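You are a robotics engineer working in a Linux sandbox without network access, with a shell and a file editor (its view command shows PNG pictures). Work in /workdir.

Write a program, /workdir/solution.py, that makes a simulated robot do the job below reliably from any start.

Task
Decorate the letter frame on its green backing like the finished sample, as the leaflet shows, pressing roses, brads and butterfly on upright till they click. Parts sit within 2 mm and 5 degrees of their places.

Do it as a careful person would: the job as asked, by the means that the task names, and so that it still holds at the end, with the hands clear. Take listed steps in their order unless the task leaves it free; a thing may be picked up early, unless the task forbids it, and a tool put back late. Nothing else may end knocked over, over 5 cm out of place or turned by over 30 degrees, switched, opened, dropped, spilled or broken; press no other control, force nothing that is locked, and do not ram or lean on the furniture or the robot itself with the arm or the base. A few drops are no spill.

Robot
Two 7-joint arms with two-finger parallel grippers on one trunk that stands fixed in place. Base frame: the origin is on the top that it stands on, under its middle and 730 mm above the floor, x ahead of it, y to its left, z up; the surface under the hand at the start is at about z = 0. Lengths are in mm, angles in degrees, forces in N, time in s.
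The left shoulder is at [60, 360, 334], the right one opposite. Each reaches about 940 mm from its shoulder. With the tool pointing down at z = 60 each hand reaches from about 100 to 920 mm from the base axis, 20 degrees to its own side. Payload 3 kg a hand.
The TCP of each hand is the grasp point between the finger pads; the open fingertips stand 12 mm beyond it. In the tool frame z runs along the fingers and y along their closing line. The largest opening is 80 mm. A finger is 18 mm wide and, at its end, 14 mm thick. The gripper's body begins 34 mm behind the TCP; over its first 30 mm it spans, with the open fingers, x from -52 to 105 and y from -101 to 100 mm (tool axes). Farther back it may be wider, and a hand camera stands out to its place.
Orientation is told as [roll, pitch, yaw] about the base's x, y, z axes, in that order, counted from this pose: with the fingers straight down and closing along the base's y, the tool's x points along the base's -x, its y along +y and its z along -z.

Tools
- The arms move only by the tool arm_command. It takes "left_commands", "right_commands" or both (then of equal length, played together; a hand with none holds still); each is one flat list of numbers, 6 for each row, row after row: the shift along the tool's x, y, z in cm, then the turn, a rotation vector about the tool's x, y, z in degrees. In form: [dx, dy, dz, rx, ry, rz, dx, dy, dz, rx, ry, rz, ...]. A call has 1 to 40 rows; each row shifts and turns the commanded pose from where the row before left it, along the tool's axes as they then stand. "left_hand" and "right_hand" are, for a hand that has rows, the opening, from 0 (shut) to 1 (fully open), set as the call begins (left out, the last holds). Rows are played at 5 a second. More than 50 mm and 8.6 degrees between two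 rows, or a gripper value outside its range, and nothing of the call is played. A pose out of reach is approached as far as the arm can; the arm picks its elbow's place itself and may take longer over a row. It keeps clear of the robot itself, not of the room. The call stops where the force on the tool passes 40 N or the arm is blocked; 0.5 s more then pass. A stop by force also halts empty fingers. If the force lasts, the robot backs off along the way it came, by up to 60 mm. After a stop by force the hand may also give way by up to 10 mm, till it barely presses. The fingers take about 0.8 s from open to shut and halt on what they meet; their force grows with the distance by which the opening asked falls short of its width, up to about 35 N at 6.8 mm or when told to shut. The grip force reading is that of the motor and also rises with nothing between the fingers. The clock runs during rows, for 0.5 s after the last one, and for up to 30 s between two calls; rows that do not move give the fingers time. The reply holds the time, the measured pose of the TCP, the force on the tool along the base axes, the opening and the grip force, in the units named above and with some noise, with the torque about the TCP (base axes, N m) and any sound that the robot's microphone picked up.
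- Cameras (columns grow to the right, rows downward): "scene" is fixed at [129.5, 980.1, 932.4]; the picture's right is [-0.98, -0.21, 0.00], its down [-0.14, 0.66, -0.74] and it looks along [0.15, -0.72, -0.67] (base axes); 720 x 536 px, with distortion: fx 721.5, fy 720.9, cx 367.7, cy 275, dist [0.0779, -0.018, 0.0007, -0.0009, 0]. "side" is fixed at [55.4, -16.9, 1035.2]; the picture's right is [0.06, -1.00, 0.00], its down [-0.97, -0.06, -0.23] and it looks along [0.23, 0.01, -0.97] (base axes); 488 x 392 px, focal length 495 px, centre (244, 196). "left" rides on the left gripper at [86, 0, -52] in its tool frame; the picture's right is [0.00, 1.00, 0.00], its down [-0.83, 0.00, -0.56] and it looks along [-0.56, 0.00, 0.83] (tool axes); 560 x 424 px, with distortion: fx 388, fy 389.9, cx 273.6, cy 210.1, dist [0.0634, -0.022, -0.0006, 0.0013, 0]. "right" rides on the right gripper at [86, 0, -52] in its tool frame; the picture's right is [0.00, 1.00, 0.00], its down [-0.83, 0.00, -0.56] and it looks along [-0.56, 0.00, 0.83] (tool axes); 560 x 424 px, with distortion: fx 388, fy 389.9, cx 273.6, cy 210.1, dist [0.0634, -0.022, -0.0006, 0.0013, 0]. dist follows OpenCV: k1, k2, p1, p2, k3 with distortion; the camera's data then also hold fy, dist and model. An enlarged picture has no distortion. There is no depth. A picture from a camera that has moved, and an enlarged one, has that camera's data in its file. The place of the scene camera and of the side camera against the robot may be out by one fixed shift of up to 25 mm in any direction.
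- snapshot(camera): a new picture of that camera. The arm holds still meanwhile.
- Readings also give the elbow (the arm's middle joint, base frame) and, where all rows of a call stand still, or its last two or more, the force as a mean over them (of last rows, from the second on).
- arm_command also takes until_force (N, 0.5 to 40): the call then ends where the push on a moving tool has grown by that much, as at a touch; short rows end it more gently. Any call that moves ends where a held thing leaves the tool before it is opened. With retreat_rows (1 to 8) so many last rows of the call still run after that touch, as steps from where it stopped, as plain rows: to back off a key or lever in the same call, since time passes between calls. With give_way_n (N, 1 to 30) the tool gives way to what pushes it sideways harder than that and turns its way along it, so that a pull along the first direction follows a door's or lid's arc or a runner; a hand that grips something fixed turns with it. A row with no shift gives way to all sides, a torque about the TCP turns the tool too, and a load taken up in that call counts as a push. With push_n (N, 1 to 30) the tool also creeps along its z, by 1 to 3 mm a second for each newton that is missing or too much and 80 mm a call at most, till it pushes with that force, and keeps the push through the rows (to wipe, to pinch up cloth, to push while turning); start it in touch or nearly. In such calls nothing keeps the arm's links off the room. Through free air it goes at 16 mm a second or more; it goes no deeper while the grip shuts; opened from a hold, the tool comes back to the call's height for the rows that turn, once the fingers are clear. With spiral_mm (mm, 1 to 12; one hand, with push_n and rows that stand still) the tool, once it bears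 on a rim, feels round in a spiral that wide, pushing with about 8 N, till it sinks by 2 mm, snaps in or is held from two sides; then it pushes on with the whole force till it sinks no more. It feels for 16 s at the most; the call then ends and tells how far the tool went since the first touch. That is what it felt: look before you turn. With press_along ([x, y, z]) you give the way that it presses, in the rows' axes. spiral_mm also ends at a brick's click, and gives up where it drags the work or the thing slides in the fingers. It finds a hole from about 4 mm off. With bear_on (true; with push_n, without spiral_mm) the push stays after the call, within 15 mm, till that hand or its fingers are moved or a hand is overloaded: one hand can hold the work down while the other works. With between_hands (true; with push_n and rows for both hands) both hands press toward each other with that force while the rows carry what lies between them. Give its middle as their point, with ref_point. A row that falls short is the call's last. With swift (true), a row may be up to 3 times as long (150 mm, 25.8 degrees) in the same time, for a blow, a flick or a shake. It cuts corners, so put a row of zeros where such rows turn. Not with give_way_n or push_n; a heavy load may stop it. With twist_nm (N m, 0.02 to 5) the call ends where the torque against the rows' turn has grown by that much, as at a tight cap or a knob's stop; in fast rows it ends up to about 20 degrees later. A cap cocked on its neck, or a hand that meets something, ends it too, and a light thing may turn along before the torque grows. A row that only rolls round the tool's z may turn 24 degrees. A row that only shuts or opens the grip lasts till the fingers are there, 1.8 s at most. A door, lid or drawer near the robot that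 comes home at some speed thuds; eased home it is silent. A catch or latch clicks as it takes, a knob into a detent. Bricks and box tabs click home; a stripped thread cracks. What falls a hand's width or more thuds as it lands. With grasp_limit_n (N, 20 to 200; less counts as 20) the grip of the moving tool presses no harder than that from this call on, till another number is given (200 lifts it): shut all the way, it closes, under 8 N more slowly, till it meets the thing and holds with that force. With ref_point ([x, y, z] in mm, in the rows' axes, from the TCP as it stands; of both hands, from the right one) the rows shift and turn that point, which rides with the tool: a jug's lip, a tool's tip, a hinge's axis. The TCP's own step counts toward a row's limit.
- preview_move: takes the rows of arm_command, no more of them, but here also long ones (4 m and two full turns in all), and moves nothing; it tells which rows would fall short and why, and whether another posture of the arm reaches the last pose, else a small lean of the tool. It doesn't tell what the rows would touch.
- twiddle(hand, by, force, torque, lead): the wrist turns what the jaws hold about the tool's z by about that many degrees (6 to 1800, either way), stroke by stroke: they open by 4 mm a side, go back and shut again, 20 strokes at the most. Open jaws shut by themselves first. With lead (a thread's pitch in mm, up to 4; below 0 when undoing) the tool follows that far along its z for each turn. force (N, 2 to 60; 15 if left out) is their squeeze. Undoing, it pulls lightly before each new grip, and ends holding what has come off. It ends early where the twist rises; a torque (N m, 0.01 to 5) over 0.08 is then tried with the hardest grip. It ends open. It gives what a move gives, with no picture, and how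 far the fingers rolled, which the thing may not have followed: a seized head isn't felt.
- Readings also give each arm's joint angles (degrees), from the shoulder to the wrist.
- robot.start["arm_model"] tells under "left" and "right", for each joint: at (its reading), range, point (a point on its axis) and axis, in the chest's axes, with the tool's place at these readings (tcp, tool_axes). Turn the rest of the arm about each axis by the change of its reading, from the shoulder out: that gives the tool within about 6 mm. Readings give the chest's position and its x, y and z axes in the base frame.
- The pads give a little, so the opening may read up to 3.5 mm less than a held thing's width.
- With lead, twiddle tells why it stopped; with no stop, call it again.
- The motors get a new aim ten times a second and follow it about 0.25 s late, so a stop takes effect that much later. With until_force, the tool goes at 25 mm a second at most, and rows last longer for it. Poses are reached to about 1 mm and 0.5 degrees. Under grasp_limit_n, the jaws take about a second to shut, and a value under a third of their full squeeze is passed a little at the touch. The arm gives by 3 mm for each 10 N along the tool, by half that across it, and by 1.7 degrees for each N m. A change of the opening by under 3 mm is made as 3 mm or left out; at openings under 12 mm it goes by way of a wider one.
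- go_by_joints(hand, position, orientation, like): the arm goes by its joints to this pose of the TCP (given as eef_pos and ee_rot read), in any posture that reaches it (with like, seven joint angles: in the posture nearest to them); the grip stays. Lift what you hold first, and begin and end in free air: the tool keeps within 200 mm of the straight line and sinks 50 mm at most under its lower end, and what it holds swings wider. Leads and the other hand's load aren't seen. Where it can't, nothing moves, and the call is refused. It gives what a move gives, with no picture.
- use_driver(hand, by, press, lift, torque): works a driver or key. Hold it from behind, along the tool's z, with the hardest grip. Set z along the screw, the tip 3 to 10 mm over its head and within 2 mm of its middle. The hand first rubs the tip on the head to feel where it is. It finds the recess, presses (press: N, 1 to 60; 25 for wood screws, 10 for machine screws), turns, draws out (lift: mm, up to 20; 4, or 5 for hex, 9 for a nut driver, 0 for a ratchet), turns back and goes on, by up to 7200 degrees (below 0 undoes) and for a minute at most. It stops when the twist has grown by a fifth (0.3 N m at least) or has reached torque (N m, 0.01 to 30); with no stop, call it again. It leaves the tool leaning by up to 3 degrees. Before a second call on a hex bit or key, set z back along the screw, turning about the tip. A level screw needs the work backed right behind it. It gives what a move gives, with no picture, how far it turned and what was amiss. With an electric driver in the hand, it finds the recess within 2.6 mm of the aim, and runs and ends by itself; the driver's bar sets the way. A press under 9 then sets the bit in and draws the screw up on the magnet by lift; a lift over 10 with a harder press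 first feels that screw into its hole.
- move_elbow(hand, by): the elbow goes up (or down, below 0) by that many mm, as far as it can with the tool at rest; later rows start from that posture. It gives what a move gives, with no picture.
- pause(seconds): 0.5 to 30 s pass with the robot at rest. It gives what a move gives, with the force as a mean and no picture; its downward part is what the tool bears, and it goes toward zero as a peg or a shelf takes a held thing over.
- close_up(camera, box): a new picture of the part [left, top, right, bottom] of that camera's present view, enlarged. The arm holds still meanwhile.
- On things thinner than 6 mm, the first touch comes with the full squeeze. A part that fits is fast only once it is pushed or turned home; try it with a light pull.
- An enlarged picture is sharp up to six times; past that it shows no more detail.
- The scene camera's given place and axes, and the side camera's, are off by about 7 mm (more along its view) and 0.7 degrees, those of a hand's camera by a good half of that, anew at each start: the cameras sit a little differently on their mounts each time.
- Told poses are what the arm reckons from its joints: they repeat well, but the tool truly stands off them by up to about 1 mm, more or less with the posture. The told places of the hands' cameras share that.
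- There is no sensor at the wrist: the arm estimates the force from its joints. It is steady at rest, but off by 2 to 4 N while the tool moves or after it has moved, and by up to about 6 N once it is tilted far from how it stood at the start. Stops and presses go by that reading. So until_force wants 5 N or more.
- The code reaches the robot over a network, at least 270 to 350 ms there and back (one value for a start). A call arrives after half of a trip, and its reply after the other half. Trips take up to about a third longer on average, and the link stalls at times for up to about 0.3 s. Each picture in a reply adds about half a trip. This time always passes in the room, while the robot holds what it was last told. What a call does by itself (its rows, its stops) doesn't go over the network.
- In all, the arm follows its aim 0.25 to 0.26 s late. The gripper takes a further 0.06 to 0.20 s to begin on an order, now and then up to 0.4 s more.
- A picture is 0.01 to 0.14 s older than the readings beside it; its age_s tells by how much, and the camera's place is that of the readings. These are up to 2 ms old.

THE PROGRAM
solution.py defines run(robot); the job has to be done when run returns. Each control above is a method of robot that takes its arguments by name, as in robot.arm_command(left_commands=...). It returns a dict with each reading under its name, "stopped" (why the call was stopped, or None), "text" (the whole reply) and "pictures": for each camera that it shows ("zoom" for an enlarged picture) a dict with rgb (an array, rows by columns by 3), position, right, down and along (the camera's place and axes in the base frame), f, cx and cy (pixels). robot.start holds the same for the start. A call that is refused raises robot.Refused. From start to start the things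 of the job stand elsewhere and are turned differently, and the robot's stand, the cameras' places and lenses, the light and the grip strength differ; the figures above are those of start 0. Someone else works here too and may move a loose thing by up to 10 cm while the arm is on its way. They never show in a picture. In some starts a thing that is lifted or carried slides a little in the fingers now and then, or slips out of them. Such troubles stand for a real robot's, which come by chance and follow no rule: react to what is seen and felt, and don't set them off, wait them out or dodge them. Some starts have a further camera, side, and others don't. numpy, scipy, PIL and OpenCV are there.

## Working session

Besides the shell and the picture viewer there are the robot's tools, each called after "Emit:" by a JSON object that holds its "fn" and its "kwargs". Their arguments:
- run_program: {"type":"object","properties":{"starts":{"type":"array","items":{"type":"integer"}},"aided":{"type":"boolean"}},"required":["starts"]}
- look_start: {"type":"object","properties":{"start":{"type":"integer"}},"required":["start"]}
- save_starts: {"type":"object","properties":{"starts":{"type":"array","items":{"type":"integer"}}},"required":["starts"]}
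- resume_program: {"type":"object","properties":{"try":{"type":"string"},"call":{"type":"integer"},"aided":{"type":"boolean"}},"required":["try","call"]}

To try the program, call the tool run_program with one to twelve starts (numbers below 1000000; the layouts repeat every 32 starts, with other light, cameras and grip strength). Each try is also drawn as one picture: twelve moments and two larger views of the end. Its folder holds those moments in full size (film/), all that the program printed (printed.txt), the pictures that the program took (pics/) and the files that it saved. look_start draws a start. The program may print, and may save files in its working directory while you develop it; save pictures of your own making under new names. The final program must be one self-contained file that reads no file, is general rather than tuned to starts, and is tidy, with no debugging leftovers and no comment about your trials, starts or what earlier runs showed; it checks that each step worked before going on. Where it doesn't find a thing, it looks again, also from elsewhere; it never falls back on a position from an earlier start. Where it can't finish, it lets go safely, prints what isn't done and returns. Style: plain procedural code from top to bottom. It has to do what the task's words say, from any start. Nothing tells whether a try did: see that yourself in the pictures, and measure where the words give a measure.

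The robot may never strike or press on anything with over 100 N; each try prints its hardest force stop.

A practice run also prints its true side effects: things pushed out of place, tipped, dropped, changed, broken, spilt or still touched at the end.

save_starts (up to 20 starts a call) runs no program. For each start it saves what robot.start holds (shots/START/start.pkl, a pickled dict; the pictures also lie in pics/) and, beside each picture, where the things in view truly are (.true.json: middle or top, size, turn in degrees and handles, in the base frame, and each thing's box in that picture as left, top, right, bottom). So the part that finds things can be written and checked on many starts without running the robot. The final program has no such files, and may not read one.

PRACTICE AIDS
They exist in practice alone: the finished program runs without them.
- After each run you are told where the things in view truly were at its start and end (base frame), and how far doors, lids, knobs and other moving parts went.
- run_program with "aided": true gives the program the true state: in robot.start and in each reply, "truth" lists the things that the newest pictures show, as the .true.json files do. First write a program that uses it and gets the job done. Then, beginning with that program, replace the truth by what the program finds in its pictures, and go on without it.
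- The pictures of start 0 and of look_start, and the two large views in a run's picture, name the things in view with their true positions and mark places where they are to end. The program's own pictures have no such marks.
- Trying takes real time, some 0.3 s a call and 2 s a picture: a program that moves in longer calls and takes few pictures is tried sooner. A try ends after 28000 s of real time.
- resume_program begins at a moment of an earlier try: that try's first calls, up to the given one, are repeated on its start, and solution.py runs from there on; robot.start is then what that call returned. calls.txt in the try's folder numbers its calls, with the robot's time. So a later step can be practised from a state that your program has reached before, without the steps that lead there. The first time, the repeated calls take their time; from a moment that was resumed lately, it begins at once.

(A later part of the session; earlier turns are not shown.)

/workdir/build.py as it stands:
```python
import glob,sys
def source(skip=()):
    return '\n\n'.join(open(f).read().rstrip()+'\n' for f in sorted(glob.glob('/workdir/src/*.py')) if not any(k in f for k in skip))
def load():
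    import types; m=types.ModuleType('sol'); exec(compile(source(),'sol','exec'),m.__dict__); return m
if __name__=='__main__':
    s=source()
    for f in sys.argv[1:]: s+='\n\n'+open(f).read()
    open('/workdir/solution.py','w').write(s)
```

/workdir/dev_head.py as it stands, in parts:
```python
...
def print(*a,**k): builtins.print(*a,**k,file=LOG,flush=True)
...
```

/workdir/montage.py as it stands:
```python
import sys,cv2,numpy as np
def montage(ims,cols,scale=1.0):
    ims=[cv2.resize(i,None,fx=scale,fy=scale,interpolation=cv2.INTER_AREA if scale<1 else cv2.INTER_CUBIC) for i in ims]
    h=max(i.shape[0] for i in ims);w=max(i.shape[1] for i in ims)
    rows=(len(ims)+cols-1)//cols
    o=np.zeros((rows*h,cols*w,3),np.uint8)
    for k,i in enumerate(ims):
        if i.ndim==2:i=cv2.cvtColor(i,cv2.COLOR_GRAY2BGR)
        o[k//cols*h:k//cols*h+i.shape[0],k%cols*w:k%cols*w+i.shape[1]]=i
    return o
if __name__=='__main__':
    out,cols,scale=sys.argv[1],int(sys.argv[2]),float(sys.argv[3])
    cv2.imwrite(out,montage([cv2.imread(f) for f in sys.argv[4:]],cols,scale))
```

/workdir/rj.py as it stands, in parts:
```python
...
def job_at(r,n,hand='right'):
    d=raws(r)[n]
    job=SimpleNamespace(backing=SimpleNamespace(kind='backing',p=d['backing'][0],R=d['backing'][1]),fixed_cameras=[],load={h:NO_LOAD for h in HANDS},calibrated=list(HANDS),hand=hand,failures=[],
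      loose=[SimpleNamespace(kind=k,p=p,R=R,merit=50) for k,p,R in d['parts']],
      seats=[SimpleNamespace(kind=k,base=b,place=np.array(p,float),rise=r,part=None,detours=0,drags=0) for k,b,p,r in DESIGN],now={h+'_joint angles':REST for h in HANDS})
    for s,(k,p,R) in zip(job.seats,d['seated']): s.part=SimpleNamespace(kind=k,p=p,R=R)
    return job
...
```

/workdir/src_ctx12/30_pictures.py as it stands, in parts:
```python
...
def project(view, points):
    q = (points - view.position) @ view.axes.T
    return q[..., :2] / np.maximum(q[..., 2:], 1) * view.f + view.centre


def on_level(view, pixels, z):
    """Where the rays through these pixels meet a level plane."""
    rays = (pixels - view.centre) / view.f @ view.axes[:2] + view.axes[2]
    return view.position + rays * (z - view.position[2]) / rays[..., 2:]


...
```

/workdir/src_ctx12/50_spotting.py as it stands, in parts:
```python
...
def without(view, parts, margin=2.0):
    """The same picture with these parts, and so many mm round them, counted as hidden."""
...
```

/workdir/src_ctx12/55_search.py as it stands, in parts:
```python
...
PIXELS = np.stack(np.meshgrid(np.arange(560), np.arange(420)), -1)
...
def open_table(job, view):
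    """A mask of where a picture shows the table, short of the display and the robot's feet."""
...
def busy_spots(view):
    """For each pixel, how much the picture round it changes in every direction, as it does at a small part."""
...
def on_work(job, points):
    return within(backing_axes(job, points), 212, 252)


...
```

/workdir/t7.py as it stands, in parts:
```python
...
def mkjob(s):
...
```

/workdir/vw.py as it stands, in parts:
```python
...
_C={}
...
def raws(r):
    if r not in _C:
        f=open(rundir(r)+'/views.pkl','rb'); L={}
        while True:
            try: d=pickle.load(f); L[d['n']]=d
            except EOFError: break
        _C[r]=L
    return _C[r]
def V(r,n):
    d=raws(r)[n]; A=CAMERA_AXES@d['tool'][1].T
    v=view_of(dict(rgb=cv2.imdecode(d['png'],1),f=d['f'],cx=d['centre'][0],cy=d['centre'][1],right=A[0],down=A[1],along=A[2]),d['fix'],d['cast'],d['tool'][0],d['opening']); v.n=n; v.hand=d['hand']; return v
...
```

```bash
cd /workdir && cat src/70_handling.py; cat dev_head.py; cat vw.py sv.py
```

```text
# ---------------------------------------------------------------- picking up and laying down

# How firmly a held part is taken to keep its pose, in the tool's axes. One picture cannot tell x from z; parts slide along z.
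FIRM_HOLD = [6, 1, 1, 1.5, 1.5, 1.5]
SOFT_HOLD = [6, 1, 1, 1.5, 1.5, 10]
LOOSE_HOLD = [0.7, 0.7, 0.7, 0.05, 0.05, 0.01]


def look_at(job, hand, part):
    """An enlarged picture of a part, in which the others count as hidden unless they lie lower on the work."""
    others = [other for other in job.loose if other is not part] + [
        other for other in seated_parts(job)[1:] if other is not part and other.p[2] > part.p[2] - 4]
    return without(photograph(job, hand, middle_of(part), 2.4 * SHAPES[part.kind].radius + 30), others, 1.0)


def recognise(job, part, view):
    """Finds a part anew near its known place, in a picture from above."""
    point = grounded(job, middle_of(part))
    seen = spot_frame(view) if part.kind == "frame" else identify(view, [part.kind], point, 8)
    unmoved = guess_near(view, part.kind, part.p, part.R)
    if unmoved.share > 0.5 and unmoved.merit > (seen.merit if seen else 13):
        seen = unmoved
    if part.kind != "frame" and (not seen or seen.share < 0.6 or seen.off > 0.18):
        seen = max([guess for guess in (seen, identify(view, SMALL_KINDS, point, 8)) if guess], key=merit_of, default=None)
    if not seen or seen.kind != part.kind:
        lose(job, part, part.p)
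        if seen:
            note_part(job, seen)
        raise Setback(f"the {part.kind} is not where it was seen")
    part.p, part.R = seen.p, seen.R


def settle(job, views, part):
    """Takes a part to lie flat where it nearly does so, unless it may be bridging the mat's edge."""
    shape = SHAPES[part.kind]
    points = shape.cloud @ part.R.T + part.p
    levels = np.r_[level_at(job, points, 2), level_at(job, points, -2)]
    even = np.ptp(levels) == 0
    if levels.max() < 10 and tilt_of(part.R) < (13 if KINDS[part.kind].waist else 6 * even):
        R = levelled(part.R)
        level = levels[np.argmin(abs(levels - (middle_of(part) - R @ shape.middle)[2]))]
        p = resting(shape, R, np.r_[middle_of(part)[:2], level])
        part.p, part.R, _ = refine(views, shape, p, R, [0, 0, 5 if even or abs(level - part.p[2]) < 2 else 0.1, 50, 50, 0], FINE_STEPS)


def rise(job, hand):
    """Takes a hand that is low down back up to where it can swing freely."""
    p, R = pose(job, hand)
    legs = []
    if p[2] < 62:
        p = p + 25 * (UP if job.held else way_out(R))
        legs.append((p, R, 60))
    if p[2] < 125:
        p = p + way_out(R) * (145 - p[2]) / way_out(R)[2] - 15 * R[:, 0]
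        for way in (legs + [(p, R, 150)], legs):
            if way and arm_stays_clear(job, hand, way):
                slide(job, hand, way, 1)
                break
        if pose(job, hand)[0][2] < 90:
            reach_by_joints(job, hand, p, R, joints_now(job, hand))


def leads_on(job, earlier, plan):
    """Whether the hand can go straight on to a plan's grip from where it stands for an earlier one."""
    legs = [(plan.p + height * way_out(plan.R), plan.R, 25) for height in (HOVER, 0)]
    leads = alike(earlier, plan.hand, plan, 25) and arm_stays_clear(job, plan.hand, legs)
    if not leads and alike(earlier, plan.hand, plan, 25):
        job.failures.append(plan)
    return leads


def approach(job, part, seat):
    """Brings a hand over a part, measures how it lies, and gives the plan for gripping it."""
    plan = best_plan(job, part, seat)
    for liking in (5, 15, 30, 50):
        hand, job.trying = plan.hand, plan
        go_to(job, hand, station(plan.p, plan.R), plan.R, plan.posture)
        if KINDS[part.kind].soft:
            play(job, hand, [STILL] * 5, 80)
        views = [look_at(job, hand, part)]
        recognise(job, part, views[0])
        plan = best_plan(job, part, seat, plan, liking)
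        if leads_on(job, job.trying, plan):
            move(job, hand, plan.p + HOVER * way_out(plan.R), plan.R, opening=round(plan.width + 9))
            views.append(look_at(job, hand, part))
            part.share = measure(views, part)
            if min(appraise(view, part.kind, part.p, part.R).share for view in views) < 0.3:
                lose(job, part, part.p)
                raise Setback(f"the {part.kind} does not show as it should")
            settle(job, views, part)
            plan, job.trying = best_plan(job, part, seat, plan, liking + 6), plan
            if leads_on(job, job.trying, plan):
                return plan
            rise(job, hand)
    raise Setback(f"there is no settled way to grip the {part.kind}")


def drag_clear(job, part):
    """Bears lightly on a part with the shut fingertips and draws it away from an arm's foot."""
    way = way_to_drag(job, part)
    if way.cost > HOPELESS:
        return
    hand, R = way.hand, way.R
    go_to(job, hand, station(crown_of(part) + way.offset, R), R, way.posture)
    recognise(job, part, look_at(job, hand, part))
    p, shift = crown_of(part) + way.offset, drag_for(job, part)
    move(job, hand, p + HOVER * way_out(R), R, opening=0)
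    if descend(job, hand, [(p + 12 * UP, R, 25), (p - 8 * UP, R, 8)], 16):
        p = pose(job, hand)[0] - 2.2 * UP
        slide(job, hand, [(p, R, 10), (p + shift, R, 15)], until_force=18)
        part.p = part.p + (pose(job, hand)[0] - p) * [1, 1, 0]
    draw_back(job, hand)
    play(job, hand, [STILL] * 3, 50)
    rise(job, hand)


def follow_hand(job):
    """Keeps the pose of the held part up to date."""
    p, R = pose(job, job.hand)
    job.held.p, job.held.R = p + R @ job.held.hold[0], R @ job.held.hold[1]


def load_balls(part):
    """Balls, in the tool's axes, that cover a held part."""
    shape = SHAPES[part.kind]
    cells = np.unique(np.rint(np.r_[shape.cloud, shape.top[:, :3]][:, :2] / 24), axis=0) * 24
    centres = np.c_[cells, np.full(len(cells), shape.middle[2])] @ part.hold[1].T + part.hold[0]
    return np.c_[np.full(len(cells), 7), centres, np.full(len(cells), 16)]


def firm_hold(part):
    return SOFT_HOLD if KINDS[part.kind].soft else FIRM_HOLD


def shape_in_hand(job):
    """The held part's form; a soft one is squashed along the closing line."""
    part, shape = job.held, SHAPES[job.held.kind]
    if not KINDS[part.kind].soft:
        return shape
    line = part.hold[1][1]
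    squash = np.eye(3) - np.clip(1 - opening_now(job, job.hand) / part.width, 0, 0.3) * np.outer(line, line)
    return SimpleNamespace(**{**vars(shape), "cloud": shape.cloud @ squash, "top": np.c_[shape.top[:, :3] @ squash, shape.top[:, 3:]]})


def sense_hold(job, firmness, share_before=0.0):
    """Looks at the part in the fingers and learns how it sits there; gives how far it has shifted and tipped.

    If it has moved or shows worse than before, it is looked for as having slid or swung between the pads.
    """
    part, shape = job.held, shape_in_hand(job)
    follow_hand(job)
    view = photograph(job, job.hand, middle_of(part), 2.2 * shape.radius + 20)
    tcp, axes = view.tool

    def fit(firmness, drop=0, pitch=0):
        swung = twist(pitch * axes[:, 1])
        p, R, share = refine([view], shape, tcp + swung @ (part.p - tcp) - drop * UP, swung @ part.R, firmness, axes=axes)
        return SimpleNamespace(p=p, R=R, share=share, shift=norm(p + R @ shape.middle - middle_of(part)))

    best = fit(firmness)
    if best.share < max(share_before - 0.12, 0.4) or share_before and best.shift > 1:
        slid = [best] + [fit(firmness, drop) for drop in (-3, 3, 6)]
        swung = [fit(LOOSE_HOLD, drop, pitch) for drop in (-3, 0, 3, 6) for pitch in (0, -14, 14)]
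        best = (slid + swung)[np.argmax([fit.share + 0.06 for fit in slid] + [fit.share for fit in swung])]
    if KINDS[part.kind].soft and best.share < 0.45 and appraise(view, part.kind, part.p, part.R).off > 0.35:
        give_up_load(job)
    tipped = tilt_of(part.R.T @ best.R)
    if best.share > 0.3:
        part.p, part.R = best.p, best.R
    part.hold, part.share = held_as(part, tcp, axes), best.share
    return best.shift, tipped


def shut_gently(job, hand, width):
    """Shuts the fingers to a width, and a millimetre further each time till they feel a soft part; tells whether they do.

    The jaws make no step under 3 mm, so they open a little between two tries.
    """
    for opening in round(width) - np.arange(4):
        play(job, hand, [STILL] * 7, opening, grasp_limit_n=25)
        for _ in range(3):
            play(job, hand, [STILL])
            if job.now[hand + "_finger_force"] > 0.35:
                return True
        play(job, hand, [STILL] * 4, opening + 5)
    return False


def grasp(job, part, plan):
    """Grips a part as planned, and learns how it sits in the fingers."""
    hand, spec, job.trying = plan.hand, KINDS[part.kind], plan
    legs = [(plan.p + HOVER * way_out(plan.R), plan.R, 25), (plan.p + 6 * way_out(plan.R), plan.R, 25), (plan.p, plan.R, 15)]
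    touched = descend(job, hand, legs, 1.5, opening=round(plan.width + 9))
    if norm(pose(job, hand)[0] - plan.p) > 3:
        raise Setback(f"the fingers did not get down to the {part.kind}")
    if touched:
        slide(job, hand, [(pose(job, hand)[0] + 0.8 * UP, plan.R, 25)])
    if spec.soft:
        holds, part.width = shut_gently(job, hand, plan.width - spec.squeeze), plan.width
    else:
        squeeze = spec.squeeze if plan.square or spec.waist else 7.5
        play(job, hand, [STILL] * 7, plan.width - squeeze, grasp_limit_n=spec.force)
        part.width, may_roll = opening_now(job, hand) + 1.3, spec.waist and not plan.square
        holds = part.width > 7.5 and job.now[hand + "_finger_force"] > 1 and (may_roll or abs(part.width - plan.width) < 4.5)
    if not holds:
        raise Setback(f"the fingers did not close on the {part.kind} as they should")
    part.grip = opening_now(job, hand)
    p, R = pose(job, hand)
    part.p = part.p + R[:, 1] * ((p - plan.p) @ R[:, 1])
    job.held, part.hold = part, held_as(part, p, R)
    sense_hold(job, firm_hold(part) if plan.square else LOOSE_HOLD)
    job.load[hand] = load_balls(part)


def lift_off(job):
    """Lifts the gripped part. A soft one is held too lightly to feel, so a look has to tell whether it came along."""
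    rise(job, job.hand)
    if KINDS[job.held.kind].soft:
        sense_hold(job, SOFT_HOLD, job.held.share)
    job.trying = None


def release(job):
    """Opens the fingers a little and draws them away from the part."""
    hand, part = job.hand, job.held
    follow_hand(job)
    job.held, job.load[hand] = None, NO_LOAD
    play(job, hand, [STILL] * 3, max(part.width + 5, opening_now(job, hand) + 5))
    draw_back(job, hand)


def draw_back(job, hand):
    """Draws the fingers straight out from a part, up to about the height of hovering."""
    p, R = pose(job, hand)
    slide(job, hand, [(p + 24 * way_out(R), R, 40), (p + (HOVER + 5) * way_out(R), R, 130)], 1)
    job.aim[hand] = pose(job, hand)


def lay_down(job):
    """Lays the held part on a free spot of the mat, as upright as the grip allows."""
    hand, part = job.hand, job.held
    play(job, hand, [STILL])
    sense_hold(job, LOOSE_HOLD, part.share)
    p, R, posture = way_to_lay_down(job, hand, part)
    go_to(job, hand, station(p, R), R, posture)
    move(job, hand, p + HOVER * UP, R)
    descend(job, hand, [(p + 10 * UP, R, 25), (p, R, 12)], 2.5)
    release(job)
    rise(job, hand)
import pickle,time,os,builtins,traceback
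LOG=open('log.txt','a'); VF=open('views.pkl','ab'); TILES=[]; DEV=SimpleNamespace(n=0,job=None,t0=time.time())
np.set_printoptions(suppress=True,linewidth=200,precision=2)
def print(*a,**k): builtins.print(*a,**k,file=LOG,flush=True)
def r1(a,n=1): return str(np.round(np.asarray(a,float),n).tolist()).replace(' ','')
class Spy:
    def __init__(s,r): s.r=r; s.start=r.start; s.n=0; s.Refused=r.Refused
    def __getattr__(s,k):
        def f(**a):
            s.n+=1
            try: r=getattr(s.r,k)(**a)
            except s.Refused as e: print('REFUSED',k,e,{q:v for q,v in a.items() if 'commands' not in q}); raise
            if k in('snapshot','close_up','preview_move'): return r
            h=a.get('hand') or ('left' if 'left_commands' in a else 'right')
            extra=[l for l in r['text'].split('\n') if not l.startswith(('t:','left_','right_','chest','left joints allow','right joints allow'))]
            opts={k:round(v,2) if isinstance(v,float) else v for k,v in a.items() if k not in('hand','position','orientation','like') and 'commands' not in k}
            print(f"  [{s.n}] t{r.get('t')} {k[:3]} {h[0]} {r.get(h+'_eef_pos')} {r.get(h+'_ee_rot')} F{r.get(h+'_wrist_force')} o{r.get(h+'_opening')}/{r.get(h+'_finger_force')}".replace(', ',','),r1(r.get(h+'_joint angles'),0).replace('.0','') if k[0]=='g' else '',opts or '',*extra,'STOP' if r['stopped'] else '')
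            return r
        return f
def hook(name,after=None,before=None):
    f=globals()[name]
    def g(*a,**k):
        b=before(*a,**k) if before else None
        r=f(*a,**k)
        if after: after(r,b,*a,**k)
        return r
    globals()[name]=g
def tile(v,kind,p,R,text,size=200):
    px,n,d=expected_edges(v,SHAPES[kind],p,R); c=(px.min(0)+px.max(0))/2; k=size/(np.ptp(px,axis=0).max()*1.3+6)
    if kind in('frame','backing'): c,k=np.array([280,210]),size/560
    im=cv2.warpAffine(np.ascontiguousarray(v.rgb[...,::-1]),np.array([[k,0,size/2-c[0]*k],[0,k,size/2-c[1]*k]]),(size,size),flags=cv2.INTER_CUBIC)
    im=np.uint8(np.clip(255*(im/max(np.percentile(im,98),1))**.85,0,255))
    for q,r in zip((px-c)*k+size/2,d): cv2.circle(im,tuple(np.round(np.clip(q,-999,999)*8).astype(int).tolist()),4,(255,255,0) if r else (255,0,0),-1,cv2.LINE_AA,3)
    cv2.putText(im,f'{v.n} {text}',(2,12),0,.42,(0,0,0),3); cv2.putText(im,f'{v.n} {text}',(2,12),0,.42,(255,255,255))
    os.makedirs('tiles',exist_ok=True); cv2.imwrite(f'tiles/{v.n:03d}_{text.split()[0]}.png',im)
def desc(p): return f'{p.kind} {r1(p.p)} yaw {heading(p.R[:,0]):.1f} tilt {tilt_of(p.R):.1f}'
def a_job(job,b,robot): job.robot=Spy(robot); DEV.job=job
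def a_photo(v,b,job,hand,*a):
    DEV.n+=1; v.n=DEV.n; DEV.view=v
    pickle.dump(dict({k:x for k,x in vars(v).items() if k not in('tones','slopes','hidden','directions','rgb')},png=cv2.imencode('.png',v.rgb)[1],hand=hand,fix=job.fix[hand],call=job.robot.n,
        parts=[(q.kind,q.p,q.R) for q in job.loose],seated=[(q.kind,q.p,q.R) for q in seated_parts(job)],backing=(job.backing.p,job.backing.R)),VF); VF.flush()
def a_ident(r,b,v,kinds,point,reach):
    print('ident',v.n,len(kinds),r1(point,0),r and f'{desc(r)} m{r.merit:.0f} s{r.share:.2f} o{r.off:.2f}')
    if r: tile(v,r.kind,r.p,r.R,'id '+r.kind)
def a_measure(r,b,views,part):
    print('measure',[v.n for v in views],desc(part),f's{r:.2f} moved',r1(part.p-b[0],2),r1(twist_of(part.R@b[1].T)))
    for v in views: tile(v,part.kind,part.p,part.R,'ms '+part.kind)
def a_settle(r,b,job,views,part):
    if part.p is not b[0]: print('settle',desc(part))
def a_hold(r,b,job,*a):
    h=job.held.hold; m=SHAPES[job.held.kind].middle
    print('hold',DEV.view.n,job.held.kind,'shift',r1(h[0]+h[1]@m-b[0]-b[1]@m,2),'turn',r1(twist_of(h[1]@b[1].T)),f's{job.held.share:.2f}','at',r1(h[0]),'axis',r1(h[1][:,2],3)); tile(DEV.view,job.held.kind,job.held.p,job.held.R,'hold')
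def a_board(r,b,job,q,views,*a):
    print('base',[v.n for v in views],q.kind,r1(r[0],2),round(heading(r[1][:,0]),2),'moved',r1(r[0]-q.p,2),f's{r[2]:.2f}'); tile(views[-1],q.kind,r[0],r[1],'base')
def a_plan(p,b,job,part,seat,*a): print('plan',part.kind,p.hand,r1(p.p),'yaw',round(heading(-p.R[:,0])),'lean',round(np.degrees(np.arctan2(p.R[2,0],-p.R[2,2]))),'w',round(p.width,1),'cost',round(p.cost,1),'direct' if p.turns is not None else 'STAGE')
def a_fill(r,b,job,seat):
    e=''
    if seat.part:
        p,R=seat_pose(job,seat); q=seat.part; e=f"{r1((q.p-p)@R,2)} yaw {wrap(heading(R.T@q.R[:,0]),KINDS[q.kind].period):.1f} tilt {tilt_of(q.R):.1f} {r1(misplacement(job,seat,q))} s{q.share:.2f} {seat.flaw or ''}"
    print('SEAT',seat.kind,r1(seat.place,0),'t',job.now['t'],'real',round(time.time()-DEV.t0),'cpu',round(time.process_time()),'call',job.robot.n,'OK' if seat.part else 'MISSING',e)
hook('new_job',a_job); hook('photograph',a_photo); hook('identify',a_ident)
hook('measure',a_measure,lambda v,p:(p.p,p.R)); hook('settle',a_settle,lambda j,v,p:(p.p,p.R)); hook('sense_hold',a_hold,lambda job,*a:job.held.hold)
hook('fit_board',a_board); hook('best_plan',a_plan); hook('fill',a_fill)
for f in('lower_onto_pegs','thread_onto_peg'): hook(f,None,lambda job,seat,p,R:print('goal',r1(p-job.bias[job.hand])))
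hook('inspect',lambda r,b,job,seat,part:print('inspect',desc(part),f's{part.share:.2f}',r1(misplacement(job,seat,part)),'clicked' if job.clicked else ''))
hook('calibrate_hand',lambda r,b,job,h:print('CAL',h,job.fix[h],job.bias[h],job.cast[h],job.backing.p))
hook('sweep',lambda r,b,job,h:print('LOOSE',len(job.loose),[(p.kind,r1(p.p,0),round(tilt_of(p.R)),round(p.merit)) for p in job.loose]))
_run=run
def run(robot):
    try: _run(robot)
    except BaseException: print(traceback.format_exc()); builtins.print(traceback.format_exc()[-600:])
def a_recover(job):
    DEV.setbacks=getattr(DEV,'setbacks',0)+1
    if DEV.setbacks>DEV.most or job.now['t']>DEV.longest: raise KeyboardInterrupt('too many setbacks')
DEV.most=9; DEV.longest=2000
hook('recover',None,a_recover)
def b_fill(job,seat):
    pickle.dump((job.robot.n,[s is seat for s in job.seats].index(True),pickle.dumps({k:v for k,v in vars(job).items() if k not in('robot','now')})),SF); SF.flush()
SF=open('states.pkl','ab')
hook('fill',None,b_fill)

def b_slide(job,hand,legs,*a,**k): return postures_along(job,hand,legs)
def a_slide(r,way,job,hand,legs,*a,**k):
    J=joints_now(job,hand); c=ball_centres(hand,np.array([way[-1],J]),ARM_BALLS); gaps=(np.minimum(room_distance(job,c),c[...,2]+10)-ARM_BALLS[:,4]).min(1)
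    if not r and (abs(J-way[-1]).max()>4 or gaps.min()<15): print('DRIFT',hand,r1(way[0],0),r1(way[-1],0),r1(J,0),'gaps',r1(gaps,0))
hook('slide',a_slide,b_slide)
hook('way_to_lay_down',lambda r,b,job,hand,part:print('lay',r1(r[0]),'yaw',round(heading(-r[1][:,0])),'lean',round(np.degrees(np.arctan2(r[1][2,0],-r[1][2,2]))),'tilt',round(tilt_of(r[1]@part.hold[1]))))
hook('way_to_drag',lambda r,b,job,part:print('drag',desc(part),r.hand,r1(crown_of(part)),r1(r.offset),'yaw',round(heading(-r.R[:,0])),'lean',round(np.degrees(np.arctan2(r.R[2,0],-r.R[2,2]))),'cost',round(r.cost,1),'shift',r1(drag_for(job,part))))
import build,pickle,cv2,glob,numpy as np,sys
from montage import montage
S=build.load(); globals().update({k:v for k,v in S.__dict__.items() if not k.startswith('__')})
np.set_printoptions(suppress=True,linewidth=170,precision=2)
_C={}
def rundir(r): return sorted(glob.glob(f'/workdir/runs/*{r}'))[-1]
def raws(r):
    if r not in _C:
        f=open(rundir(r)+'/views.pkl','rb'); L={}
        while True:
            try: d=pickle.load(f); L[d['n']]=d
            except EOFError: break
        _C[r]=L
    return _C[r]
def V(r,n):
    d=raws(r)[n]; A=CAMERA_AXES@d['tool'][1].T
    v=view_of(dict(rgb=cv2.imdecode(d['png'],1),f=d['f'],cx=d['centre'][0],cy=d['centre'][1],right=A[0],down=A[1],along=A[2]),d['fix'],d['cast'],d['tool'][0],d['opening']); v.n=n; v.hand=d['hand']; return v
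def pic(v,parts=(),text=None):
    im=np.ascontiguousarray(v.rgb[...,::-1]).copy()
    for g in parts:
        px,n,d=expected_edges(v,SHAPES[g.kind],g.p,g.R)
        for q,r in zip(px,d): cv2.circle(im,tuple(np.round(np.clip(q,-999,999)*8).astype(int).tolist()),7,(255,255,0) if r else (255,0,0),-1,cv2.LINE_AA,3)
    cv2.putText(im,str(v.n if text is None else text),(4,20),0,.7,(255,255,255),2); return im
def desc(p): return f'{p.kind} {p.p.round(1)} yaw {heading(p.R[:,0]):.1f} tilt {tilt_of(p.R):.1f}'+(f' m{p.merit:.0f} s{p.share:.2f} o{p.off:.2f}' if hasattr(p,'share') else '')
def P(kind,p,yaw=0,R=None): return SimpleNamespace(kind=kind,p=np.array(p,float),R=turn(2,yaw) if R is None else R)
if __name__=='__main__':
    r=sys.argv[1]; ns=[int(a) for a in sys.argv[2:]]
    cv2.imwrite('v/a.png',montage([pic(V(r,n)) for n in ns],min(3,len(ns)),1 if len(ns)<3 else .75))
from rj import *
import sys
# sv.py cols scale run:n,n,n run:n,n
cols,scale=int(sys.argv[1]),float(sys.argv[2]); ims=[]
for a in sys.argv[3:]:
    r,ns=a.split(':')
    for n in ns.split(','):
        im=pic(V(r,int(n))); ims.append(np.uint8(np.clip(255*(im/max(np.percentile(im,99),1))**.8,0,255)))
cv2.imwrite('v/a.png',montage(ims,cols,scale))
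```

```bash
cd /workdir && grep -nE "^ident|^LOOSE|go_ " /tmp/mock15/log.txt | head -60 | cut -c1-200; cat mock.py | head -80
```

```text
1:  [1] t2.3 go_ r [340.96,-360.0,608.2] [-0.0,0.0,0.0] F[0,0,0] o80.0/0 [0,-42,-0,115,-0,107,0]   
2:  [2] t4.6 go_ l [362.22,-30.0,338.8] [0.0,34.0,0.0] F[0,0,0] o80.0/0 [26,5,18,111,21,90,39]   
4:  [5] t8.5 go_ l [333.42,-250.55,225.97] [0.0,30.0,-110.0] F[0,0,0] o80.0/0 [53,48,30,66,-37,98,-27]   
6:  [8] t12.4 go_ l [364.56,-165.01,115.21] [0.0,0.0,-110.0] F[0,0,0] o80.0/0 [39,30,22,114,-17,39,-39]   
8:  [11] t16.3 go_ l [333.39,-185.21,127.81] [0.0,0.0,-50.0] F[0,0,0] o80.0/0 [48,28,16,114,-12,40,21]   
10:  [14] t20.2 go_ l [308.09,-212.39,115.21] [0.0,0.0,10.0] F[0,0,0] o80.0/0 [47,32,20,110,-16,41,87]   
12:  [17] t24.1 go_ l [393.94,-184.51,145.97] [-0.0,30.0,25.0] F[0,0,0] o80.0/0 [23,38,34,102,11,53,69]   
15:  [20] t28.0 go_ l [351.13,-55.02,232.54] [4.21,21.49,-29.79] F[0,0,0] o80.0/0 [33,13,22,116,0,74,24]   
16:  [21] t30.3 go_ l [310.93,99.22,338.8] [-0.0,34.0,-75.0] F[0,0,0] o80.0/0 [43,-13,10,130,-11,94,-21]   
18:ident 8 11 [284.0,168.0,0.0] steel brad [285.0,168.9,0.5] yaw 23.3 tilt 1.6 m45 s0.83 o0.02
19:ident 9 11 [158.0,71.0,0.0] steel brad [157.3,71.2,0.3] yaw 68.0 tilt 2.8 m49 s0.84 o0.02
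20:ident 10 11 [167.0,127.0,0.0] butterfly [161.6,148.6,0.3] yaw 60.0 tilt 0.7 m114 s0.77 o0.02
21:ident 11 11 [300.0,-76.0,6.0] pearl [300.0,-69.5,6.1] yaw -1.1 tilt 5.0 m35 s0.95 o0.02
22:  [28] t36.2 go_ l [289.07,-130.78,338.8] [0.0,34.0,-105.0] F[0,0,0] o80.0/0 [53,18,22,94,-23,100,-27]   
24:ident 13 11 [214.0,-257.0,6.0] brass brad [214.3,-251.6,6.4] yaw 9.1 tilt 4.0 m53 s0.89 o0.01
25:ident 14 11 [477.0,-164.0,6.0] pearl [482.5,-165.8,6.1] yaw 1.4 tilt 4.4 m32 s0.91 o0.02
26:ident 15 11 [149.0,-116.0,0.0] teal rose [154.5,-117.1,0.3] yaw 131.1 tilt 3.2 m85 s0.83 o0.03
27:ident 16 11 [176.0,-225.0,6.0] collar [184.4,-200.9,6.3] yaw 36.0 tilt 1.1 m146 s0.85 o0.02
28:ident 17 11 [142.0,-264.0,0.0] curled swirl [166.8,-285.0,0.4] yaw -167.6 tilt 2.8 m75 s0.79 o0.01
29:LOOSE 10 [('frame', '[407.0,135.0,9.0]', 1, 646), ('steel brad', '[285.0,169.0,0.0]', 2, 45), ('steel brad', '[157.0,71.0,0.0]', 3, 49), ('butterfly', '[162.0,149.0,0.0]', 1, 114), ('pearl', '[300.
30:  [36] t42.6 go_ l [408.74,247.94,491.8] [16.69,29.23,-27.5] F[0,0,0] o80.0/0 [15,-17,11,112,-16,112,-9]   
31:  [37] t44.9 go_ l [340.96,360.0,608.2] [-0.0,0.0,-0.0] F[0,0,0] o80.0/0 [0,-42,0,115,0,107,0]   
32:  [38] t47.2 go_ r [387.14,-236.16,225.97] [0.0,30.0,-40.0] F[0,0,0] o80.0/0 [-4,-14,14,149,28,68,33]   
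34:  [41] t51.1 go_ r [325.59,-170.14,115.21] [0.0,0.0,-55.0] F[0,0,0] o80.0/0 [-22,-17,69,167,40,25,63]   
36:  [44] t55.0 go_ r [252.99,-203.55,68.0] [-6.88,22.76,-0.56] F[0,0,0] o80.0/0 [-57,13,84,167,-14,36,42]   
37:  [45] t57.3 go_ r [333.39,-224.79,127.81] [0.0,0.0,50.0] F[0,0,0] o80.0/0 [-92,43,100,167,-68,47,21]   
39:  [48] t61.2 go_ r [354.13,-231.24,122.47] [0.01,-0.16,87.51] F[0,0,0] o80.0/0 [-89,43,96,164,-69,47,-18]   
40:  [49] t63.5 go_ r [374.41,-239.86,115.21] [0.0,0.0,125.0] F[0,0,0] o80.0/0 [-86,43,91,161,-70,47,-57]   
42:  [52] t67.4 go_ r [345.77,-156.71,145.97] [0.0,30.0,95.0] F[0,0,0] o80.0/0 [-20,-5,66,152,-23,52,-33]   
45:  [55] t71.3 go_ r [402.12,-412.77,231.89] [-9.38,24.83,-6.84] F[0,0,0] o80.0/0 [-32,-13,28,145,-3,71,0]   
46:  [56] t73.6 go_ r [300.0,-592.22,338.8] [0.0,34.0,-90.0] F[0,0,0] o80.0/0 [-44,-21,-10,138,16,90,33]   
48:ident 24 11 [152.0,-452.0,0.0] teal rose [155.6,-456.8,0.3] yaw 75.1 tilt 2.9 m83 s0.82 o0.03
49:ident 25 11 [428.0,-355.0,6.0] letter [383.0,-358.7,6.5] yaw 78.1 tilt 0.3 m212 s0.79 o0.01
50:ident 26 11 [251.0,-364.0,6.0] teal rose [249.9,-367.8,6.4] yaw -15.1 tilt 2.3 m79 s0.79 o0.03
51:ident 27 11 [250.0,-521.0,6.0] pink rose [237.3,-524.1,5.8] yaw -150.0 tilt 1.9 m110 s0.81 o0.02
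52:  [63] t79.5 go_ r [344.81,-414.8,332.72] [1.87,25.03,-5.69] F[0,0,0] o80.0/0 [-14,-30,3,145,1,89,-6]   
53:  [64] t81.8 go_ r [310.93,-279.22,338.8] [0.0,34.0,75.0] F[0,0,0] o80.0/0 [15,-38,17,152,-14,89,-45]   
55:LOOSE 14 [('frame', '[407.0,135.0,9.0]', 1, 646), ('steel brad', '[285.0,169.0,0.0]', 2, 45), ('steel brad', '[157.0,71.0,0.0]', 3, 49), ('butterfly', '[162.0,149.0,0.0]', 1, 114), ('pearl', '[300.
57:  [67] t85.7 go_ r [395.05,217.97,151.73] [0.73,0.33,177.89] F[0,0,0] o80.0/0 [36,36,27,98,-21,51,-105]   
67:  [76] t100.2 go_ r [430.78,-189.62,158.09] [-0.05,0.19,90.07] F[0,0,0] o40.7/20 [-5,-5,31,155,5,30,-69]   
85:  [88] t116.8 go_ r [480.04,-258.23,363.52] [-5.24,5.67,44.74] F[0,0,0] o47.0/0 [-18,-24,31,135,5,68,-36]   
86:  [89] t119.1 go_ r [340.96,-360.0,608.2] [-0.0,0.0,0.0] F[0,0,0] o47.0/0 [0,-42,-0,115,-0,107,0]   
87:  [90] t121.4 go_ l [489.33,28.88,278.03] [-3.81,9.31,12.1] F[0,0,0] o80.0/0 [-10,6,46,121,6,58,45]   
88:  [91] t123.7 go_ l [212.03,-234.04,132.51] [0.0,49.0,49.61] F[0,0,0] o80.0/0 [8,52,63,127,16,10,87]   
90:ident 37 1 [167.0,-285.0,0.0] curled swirl [166.9,-284.5,1.0] yaw -169.9 tilt 7.2 m108 s0.85 o0.01
97:  [99] t139.5 go_ l [215.35,-238.59,129.09] [0.0,49.0,40.0] F[0,0,0] o50.0/0 [16,44,55,120,33,25,69]   
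99:ident 38 1 [167.0,-284.0,0.0] curled swirl [166.7,-284.4,1.0] yaw -169.9 tilt 8.1 m107 s0.85 o0.01
112:  [110] t155.8 go_ l [297.06,-6.35,126.6] [0.0,52.0,0.0] F[0,0,0] o57.0/4 [10,28,34,124,21,73,33]   
120:  [117] t169.5 go_ l [256.07,-24.78,140.11] [-17.81,16.59,-60.8] F[0,0,0] o63.3/0 [13,12,44,138,11,51,-9]   
121:  [118] t171.8 go_ l [211.85,-32.35,152.05] [1.96,1.06,-119.49] F[0,0,0] o63.3/0 [16,-4,54,153,2,28,-51]   
123:ident 42 1 [230.0,-10.0,6.0] curled swirl [229.9,-10.0,6.4] yaw 150.1 tilt 0.3 m104 s0.82 o0.01
135:  [127] t186.5 go_ l [313.89,-122.74,197.6] [-7.36,-3.66,-59.86] F[0,0,0] o27.3/20 [13,13,48,130,-4,37,3]   
136:  [128] t188.8 go_ l [447.19,-139.57,167.01] [-0.09,0.11,0.02] F[0,0,0] o27.3/20 [41,26,12,108,-7,46,57]   
152:  [140] t205.0 go_ l [462.84,190.94,518.42] [1.9,-3.24,-1.84] F[0,0,0] o33.6/0 [19,-23,4,116,-1,85,21]   
153:  [141] t207.3 go_ l [340.96,360.0,608.2] [-0.0,0.0,-0.0] F[0,0,0] o33.6/0 [0,-42,0,115,0,107,0]   
154:  [142] t209.6 go_ r [237.76,-601.59,443.04] [-6.87,16.79,-1.05] F[0,0,0] o47.0/0 [17,-59,-36,137,-40,112,-9]   
155:  [143] t211.9 go_ r [206.93,-634.4,208.8] [0.0,34.0,29.0] F[0,0,0] o47.0/0 [30,-74,-70,159,-78,114,-21]   
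157:  [146] t215.8 go_ r [244.82,-456.63,196.91] [0.0,45.0,-23.0] F[0,0,0] o47.0/0 [52,-75,-82,153,-42,111,51]   
159:ident 52 11 [275.0,-464.0,6.0] collar [290.4,-454.1,6.4] yaw 33.1 tilt 1.1 m146 s0.83 o0.02
160:  [150] t220.2 go_ r [274.32,-309.75,201.9] [-0.31,39.49,12.96] F[0,0,0] o47.0/0 [89,-78,-79,154,-44,109,54]   
# offline smoke test: kinematic fake robot with crude pictures.  python3 mock.py layout seed trouble
import sys,os,json,time,types
import t7
from t7 import *
class Refused(Exception): pass
def colour(t,g): return tuple(float(np.clip(v,0,255)) for v in (g*np.exp(t[0]),g,g*np.exp(t[1])))
GREY={'frame':130,'letter':70,'butterfly':60,'collar':140,'pearl':200,'brass brad':130,'steel brad':150,'teal rose':80,'pink rose':120,'cream rose':180}
class Fake:
    Refused=Refused
    def __init__(s,layout,seed,trouble):
        np.random.seed(seed); s.rng=np.random.default_rng(seed); s.trouble=trouble
        s.w=mkjob(layout); s.things=s.w.loose; s.t=0; s.deep=0
        s.things.append(SimpleNamespace(kind='pearl',p=np.array([300.,s.w.backing.p[1]+135,6]),R=np.eye(3)))
        s.J={h:np.array([5.,-5,0,125,0,55,5]) for h in HANDS}; s.o={h:80. for h in HANDS}; s.held=None; s.force=0
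        s.pose={h:tuple(a[0,7] for a in link_frames(h,s.J[h])) for h in HANDS}
        s.start=s.reply(); s.start['pictures']={h:dict(f=388.,cx=273.6,cy=210.1) for h in HANDS}; s.start['pictures']['scene']=dict(position=np.array([130,980,930.]))
    def reply(s,stop=None,text=''):
        r=dict(t=round(s.t,1),stopped=stop,text=text+(stop or ''))
        for h in HANDS:
            p,R=s.pose[h]; r.update({h+'_eef_pos':p.round(2).tolist(),h+'_ee_rot':Rotation.from_matrix(R@DOWN).as_euler('xyz',degrees=True).round(2).tolist(),h+'_opening':round(s.o[h],1),h+'_finger_force':s.force if s.held else 0,h+'_joint angles':s.J[h].tolist(),h+'_wrist_force':[0,0,3*s.deep]})
        return r
    def set(s,h,p,R,like=None):
        J=postures(h,p,R,3)
        if len(J): s.J[h]=J[np.argmin(norm(J-(s.J[h] if like is None else like),axis=1))]
        s.pose[h]=(p,R)
        if s.held and s.held[0]==h: t=s.held[1]; t.p,t.R=p+R@t.hold[0],R@t.hold[1]
    def support(s,t):
        q=backing_axes(s.w,t.p); fr=[u for u in s.things if u.kind=='frame'][0]; z=float(level_at(s.w,t.p[None])[0])
        if t is not fr and t.kind!='letter' and norm(fr.p-s.w.backing.p)<5 and within(q,164,204) and not within(q,76,112,0,4): z=22
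        for u in s.things:
            if u is not t and u.kind=='collar' and norm(u.p[:2]-t.p[:2])<5: z=u.p[2]+8
        return z
    def fall(s,t):
        tl=tilt_of(t.R); m=middle_of(t)
        if tl<45 or not KINDS[t.kind].waist: t.R=levelled(t.R)
        t.p=resting(SHAPES[t.kind],t.R,np.r_[m[:2],s.support(t)]); s.held=None
    def mishap(s,h):
        if s.held and s.held[0]==h and s.pose[h][0][2]>70:
            t=s.held[1]; x=s.rng.uniform()
            if x<.03*s.trouble: print('  MOCK drop',t.kind); s.fall(t); s.o[h]=s.want; return 'stopped in row 1: the held thing left the tool'
            if x<.08*s.trouble: print('  MOCK slide',t.kind); t.hold=(t.hold[0]+[0,0,s.rng.uniform(1,5)],turn(1,s.rng.uniform(-9,9))@t.hold[1]); s.set(h,*s.pose[h])
    def go_by_joints(s,hand,position,orientation,like):
        if s.rng.uniform()<.02*s.trouble: raise Refused('no way')
        s.t+=2.3; s.set(hand,np.array(position),Rotation.from_euler('xyz',orientation,degrees=True).as_matrix()@DOWN,np.array(like))
        if not s.held and s.rng.uniform()<.03*s.trouble:
            t=min(s.things,key=lambda t:norm(t.p-position)); p=t.p+np.r_[s.rng.uniform(-60,60,2),0]
            if not on_work(s.w,t.p) and not within(backing_axes(s.w,p),260,300) and 200<p[0]<470 and t.kind!='frame' and all(norm(u.p-p)>SHAPES[u.kind].radius+SHAPES[t.kind].radius for u in s.things if u is not t): print('  MOCK moved',t.kind); t.p=p; s.fall(t)
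        return s.reply(s.mishap(hand))
    def arm_command(s,**a):
        h='left' if 'left_commands' in a else 'right'; rows=np.reshape(a[h+'_commands'],(-1,6)); assert len(rows)<=40; s.t+=.2*len(rows)+.9; text=''
        assert (norm(rows[:,:3],axis=1)<=5).all() and (norm(rows[:,3:],axis=1)<=8.6).all()
        if h+'_hand' in a:
            o=a[h+'_hand']*80; p,R=s.pose[h]
            if s.held and o>s.o[h]+2: s.fall(s.held[1])
            elif o<s.o[h]:
                for t in sorted(s.things,key=lambda t:(t.kind=='frame',norm(middle_of(t)-p))):
                    sh=SHAPES[t.kind]; q=(np.r_[sh.cloud,sh.top[:,:3]]@t.R.T+t.p-p)@R; q=q[(abs(q[:,0])<9)&(q[:,2]<12)&(abs(q[:,1])<s.o[h]/2+1)]
                    if len(q) and np.ptp(q[:,1])>o:
                        t.p=t.p-R[:,1]*(q[:,1].min()+q[:,1].max())/2; t.hold=held_as(t,p,R); s.held=(h,t); s.want=o; s.force=4 if o else 20
                        o=o+1.2 if t.kind in('collar','cream rose') else {'teal rose':22.4,'pink rose':30.8}.get(t.kind,np.ptp(q[:,1])-1.2); break
            s.o[h]=o
        if len(rows)>2 and not rows[-2:].any() and 0<rows[:,2].sum()<.31 and 'until_force' not in a and s.pose[h][0][2]<80:
            s.deep+=rows[:,2].sum()*10; s.ease=1
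            return s.reply(None,'heard: snap\n' if s.rng.uniform()>.6+.1*s.trouble else '')
        if s.deep and s.ease: s.deep=0; return s.reply()
        for r in rows:
            p,R=s.pose[h]; s.set(h,p+R@r[:3]*10,R@twist(r[3:]))
            if s.held and 'until_force' in a:
                t=s.held[1]; d=s.support(t)-(SHAPES[t.kind].cloud@t.R[2]).min()-t.p[2]
                if d>.5: s.set(h,s.pose[h][0]+d*UP,s.pose[h][1]); return s.reply('stopped by touch')
        return s.reply(s.mishap(h),text)
    def close_up(s,camera,box):
        s.t+=.5; p,R=s.pose[camera]; A=CAMERA_AXES@R.T; k=560/(box[2]-box[0]); assert box[0]>=0 and box[1]>=0 and box[2]<=560 and box[3]<=424
        v=SimpleNamespace(position=p+R@CAMERA_PLACE,axes=A,f=388*k,centre=(np.array([273.6,210.1])-box[:2])*k)
        q=backing_axes(s.w,on_level(v,PIXELS,6)); im=np.zeros((420,560,3),np.float32); im[:]=(190,175,150); im[within(q,720,320,0,-20)]=(150,60,85)
        q=backing_axes(s.w,on_level(v,PIXELS,14)); im[within(q,179.7,219.7)]=(130,150,60); im[within(q,84,120,0,4)]=colour(ORANGE_TINT,125); im=np.uint8(im)
        for t in sorted(s.things,key=lambda t:(t.kind!='frame',t.p[2]//5,-norm(t.p-v.position))):
            sh=SHAPES[t.kind]; pts=sh.cloud@t.R.T+t.p
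            if ((pts-v.position)@A[2]).min()<3: continue
            g=GREY.get(t.kind,80); paint(im,sh,project(v,pts),colour(KINDS[t.kind].tint,g)); f=unit(v.position-t.p)@t.R[:,2]
```

```bash
cd /workdir && cat > /tmp/mv.py <<'E'
import pickle,cv2,numpy as np
f=open('/tmp/mock15/views.pkl','rb'); L={}
while True:
    try: d=pickle.load(f); L[d['n']]=d
    except EOFError: break
ims=[cv2.imdecode(L[n]['png'],1)[...,::-1] for n in (23,28)]
cv2.imwrite('/workdir/v/a.png',np.hstack(ims))
E
python3 /tmp/mv.py
```

```text
(no output)
```

View /workdir/v/a.png

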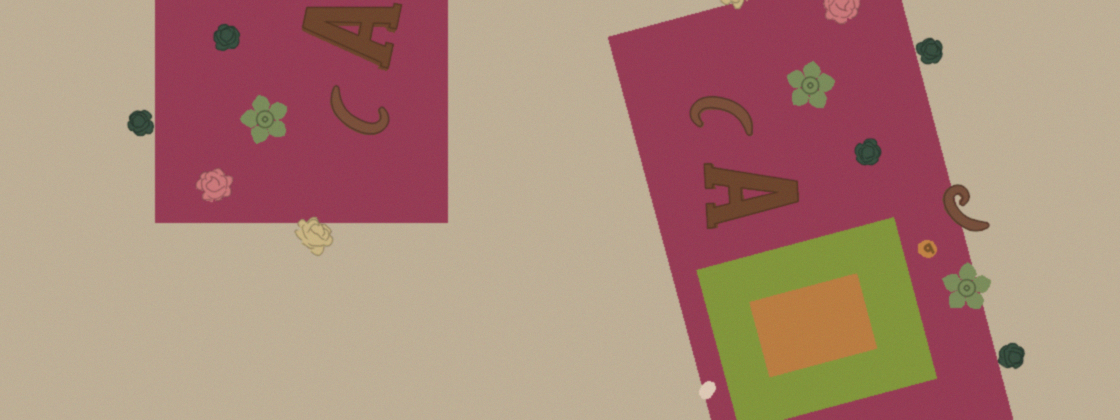

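```bash
cd /workdir && cat > /tmp/mv2.py <<'E'
import sys; sys.path.insert(0,'/workdir')
import vw,pickle
from vw import *
f=open('/tmp/mock15/views.pkl','rb'); L={}
while True:
    try: d=pickle.load(f); L[d['n']]=d
    except EOFError: break
vw._C['m']=L
import t7
job=t7.mkjob(15)
for n in (23,28):
    v=V('m',n); s=busy_spots(v); m=open_table(job,v)
    for name,p in (('swirl',(388,-450,9)),('collar',(290,-454,9)),('cream',(340,-572,12)),('teal',(250,-368,12)),('pink',(237,-524,12))):
        q=np.rint(project(v,np.array([p],float))[0]).astype(int)
        if 0<=q[0]<560 and 0<=q[1]<420:
            w=np.s_[max(q[1]-25,0):q[1]+25,max(q[0]-25,0):q[0]+25]
            print(n,name,q,round(float(s[w].max()),3),m[w].mean().round(2))
E
python3 /tmp/mv2.py
```

```text
23 swirl [355 116] 0.201 1.0
23 collar [264 120] 0.238 1.0
23 cream [311 229] 0.208 1.0
23 teal [227  39] 0.271 1.0
23 pink [215 184] 0.247 1.0
28 swirl [164 113] 0.209 1.0
28 collar [251  86] 0.227 1.0
28 teal [307 153] 0.281 1.0
28 pink [281  10] 0.201 0.69
```

```bash
cd /workdir && cat rj.py | head -40; ls runs/033_start168; ls runs | wc -l
```

```text
from vw import *
def job_at(r,n,hand='right'):
    d=raws(r)[n]
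    job=SimpleNamespace(backing=SimpleNamespace(kind='backing',p=d['backing'][0],R=d['backing'][1]),fixed_cameras=[],load={h:NO_LOAD for h in HANDS},calibrated=list(HANDS),hand=hand,failures=[],
      loose=[SimpleNamespace(kind=k,p=p,R=R,merit=50) for k,p,R in d['parts']],
      seats=[SimpleNamespace(kind=k,base=b,place=np.array(p,float),rise=r,part=None,detours=0,drags=0) for k,b,p,r in DESIGN],now={h+'_joint angles':REST for h in HANDS})
    for s,(k,p,R) in zip(job.seats,d['seated']): s.part=SimpleNamespace(kind=k,p=p,R=R)
    return job
def lean_of(R): return np.degrees(np.arctan2(R[2,0],-R[2,2]))
def showplan(p): print(p.hand,p.p.round(1),'yaw',round(heading(-p.R[:,0])),'lean',round(lean_of(p.R)),'w',round(p.width,1),'cost',round(p.cost,1),'direct' if p.turns is not None else 'STAGE')
calls.txt
film
film.png
log.txt
pics
printed.txt
solution.py
states.pkl
tiles
views.pkl
82
```

```bash
cd /workdir && cat > t29.py <<'E'
from rj import *
import glob,re
res={}
for d in sorted(glob.glob('runs/033_*')):
    r=d.split('/')[1]; L=raws(r); log=open(d+'/log.txt').read()
    last=[l for l in log.split('\n') if l.startswith('LOOSE')]
    # views of the sweeps: whole pictures before the first seat
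    first=min(n for n in L if len(L[n]['parts'])>=17) if any(len(L[n]['parts'])>=17 for n in L) else None
    if not first: print(r,'none'); continue
    job=job_at(r,first)
    best={}
    for n in L:
        if n>=first or L[n]['f']>420 or L[n]['tool'][0][2]<300 or n<3: continue
        v=V(r,n); s=busy_spots(v)*open_table(job,v); s*=~on_work(job,on_level(v,PIXELS,12))
        for i,p in enumerate(job.loose):
            if p.kind=='frame': continue
            m=without(v,[p],6).hidden>0; m&=v.hidden==0
            if m.any(): best[i]=max(best.get(i,0),s[m].max())
        s[without(v,job.loose,9).hidden>0]=0
        print(r,n,[cv2.connectedComponents(np.uint8(s>t))[0]-1 for t in (.24,.2,.17)])
    for i,b in best.items(): res.setdefault(job.loose[i].kind,[]).append(b)
for k,v in res.items(): print(k,np.sort(v).round(2)[:8],np.median(v).round(2))
E
python3 t29.py 2>&1 | tail -70
```

```text
033_start129 7 [0, 2, 3]
033_start129 12 [1, 3, 6]
033_start129 22 [3, 7, 8]
033_start129 36 [0, 4, 5]
033_start130 7 [2, 4, 9]
033_start130 16 [1, 2, 4]
033_start130 24 [4, 7, 12]
033_start130 44 [2, 4, 7]
033_start139 7 [2, 3, 4]
033_start139 13 [1, 3, 4]
033_start139 24 [4, 7, 8]
033_start139 39 [2, 5, 5]
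033_start143 7 [0, 1, 4]
033_start143 11 [2, 4, 8]
033_start143 26 [4, 6, 6]
033_start143 42 [1, 3, 6]
033_start151 7 [3, 3, 5]
033_start151 12 [0, 0, 1]
033_start151 20 [8, 9, 10]
033_start151 47 [0, 2, 4]
033_start156 7 [2, 4, 6]
033_start156 13 [0, 1, 4]
033_start156 25 [5, 7, 11]
033_start156 38 [1, 2, 4]
033_start159 7 [1, 3, 7]
033_start159 11 [0, 0, 1]
033_start159 20 [2, 6, 5]
033_start159 37 [0, 0, 3]
033_start164 7 [0, 2, 7]
033_start164 12 [1, 2, 6]
033_start164 23 [3, 8, 8]
033_start164 34 [1, 3, 4]
033_start168 7 [1, 9, 9]
033_start168 15 [3, 8, 11]
033_start168 31 [5, 8, 8]
033_start169 7 [2, 6, 10]
033_start169 15 [1, 1, 2]
033_start169 24 [2, 5, 9]
033_start169 38 [1, 2, 5]
033_start170 7 [3, 8, 12]
033_start170 15 [1, 4, 7]
033_start170 26 [3, 6, 7]
033_start170 42 [1, 2, 3]
033_start172 7 [2, 3, 6]
033_start172 13 [1, 2, 6]
033_start172 26 [3, 6, 5]
033_start172 45 [0, 3, 4]
butterfly [0.45 0.45 0.45 0.45 0.45 0.45 0.45 0.46] 0.45
pearl [0.32 0.33 0.34 0.35 0.36 0.36 0.37 0.38] 0.41
steel brad [0.37 0.4  0.4  0.41 0.41 0.41 0.41 0.42] 0.42
teal rose [0.32 0.39 0.41 0.42 0.42 0.43 0.43 0.43] 0.44
brass brad [0.41 0.43 0.44 0.44 0.44 0.44 0.44 0.44] 0.44
letter [0.37 0.4  0.4  0.4  0.41 0.41 0.41 0.42] 0.41
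pink rose [0.38 0.4  0.4  0.41 0.41 0.41 0.42 0.42] 0.41
collar [0.39 0.39 0.4  0.4  0.41 0.41 0.41 0.41] 0.41
cream rose [0.38 0.39 0.4  0.41 0.41 0.41 0.42 0.42] 0.41
curled swirl [0.37 0.38 0.4  0.4  0.4  0.4  0.41 0.41] 0.4
long swirl [0.31 0.34 0.34 0.34 0.34 0.34 0.34 0.35] 0.34
```

```bash
cd /workdir
rm -rf src_ctx13; cp -r src src_ctx13; python3 build.py dev_head.py && python3 -c "import ast;ast.parse(open('solution.py').read())"
```

```text
(no output)
```

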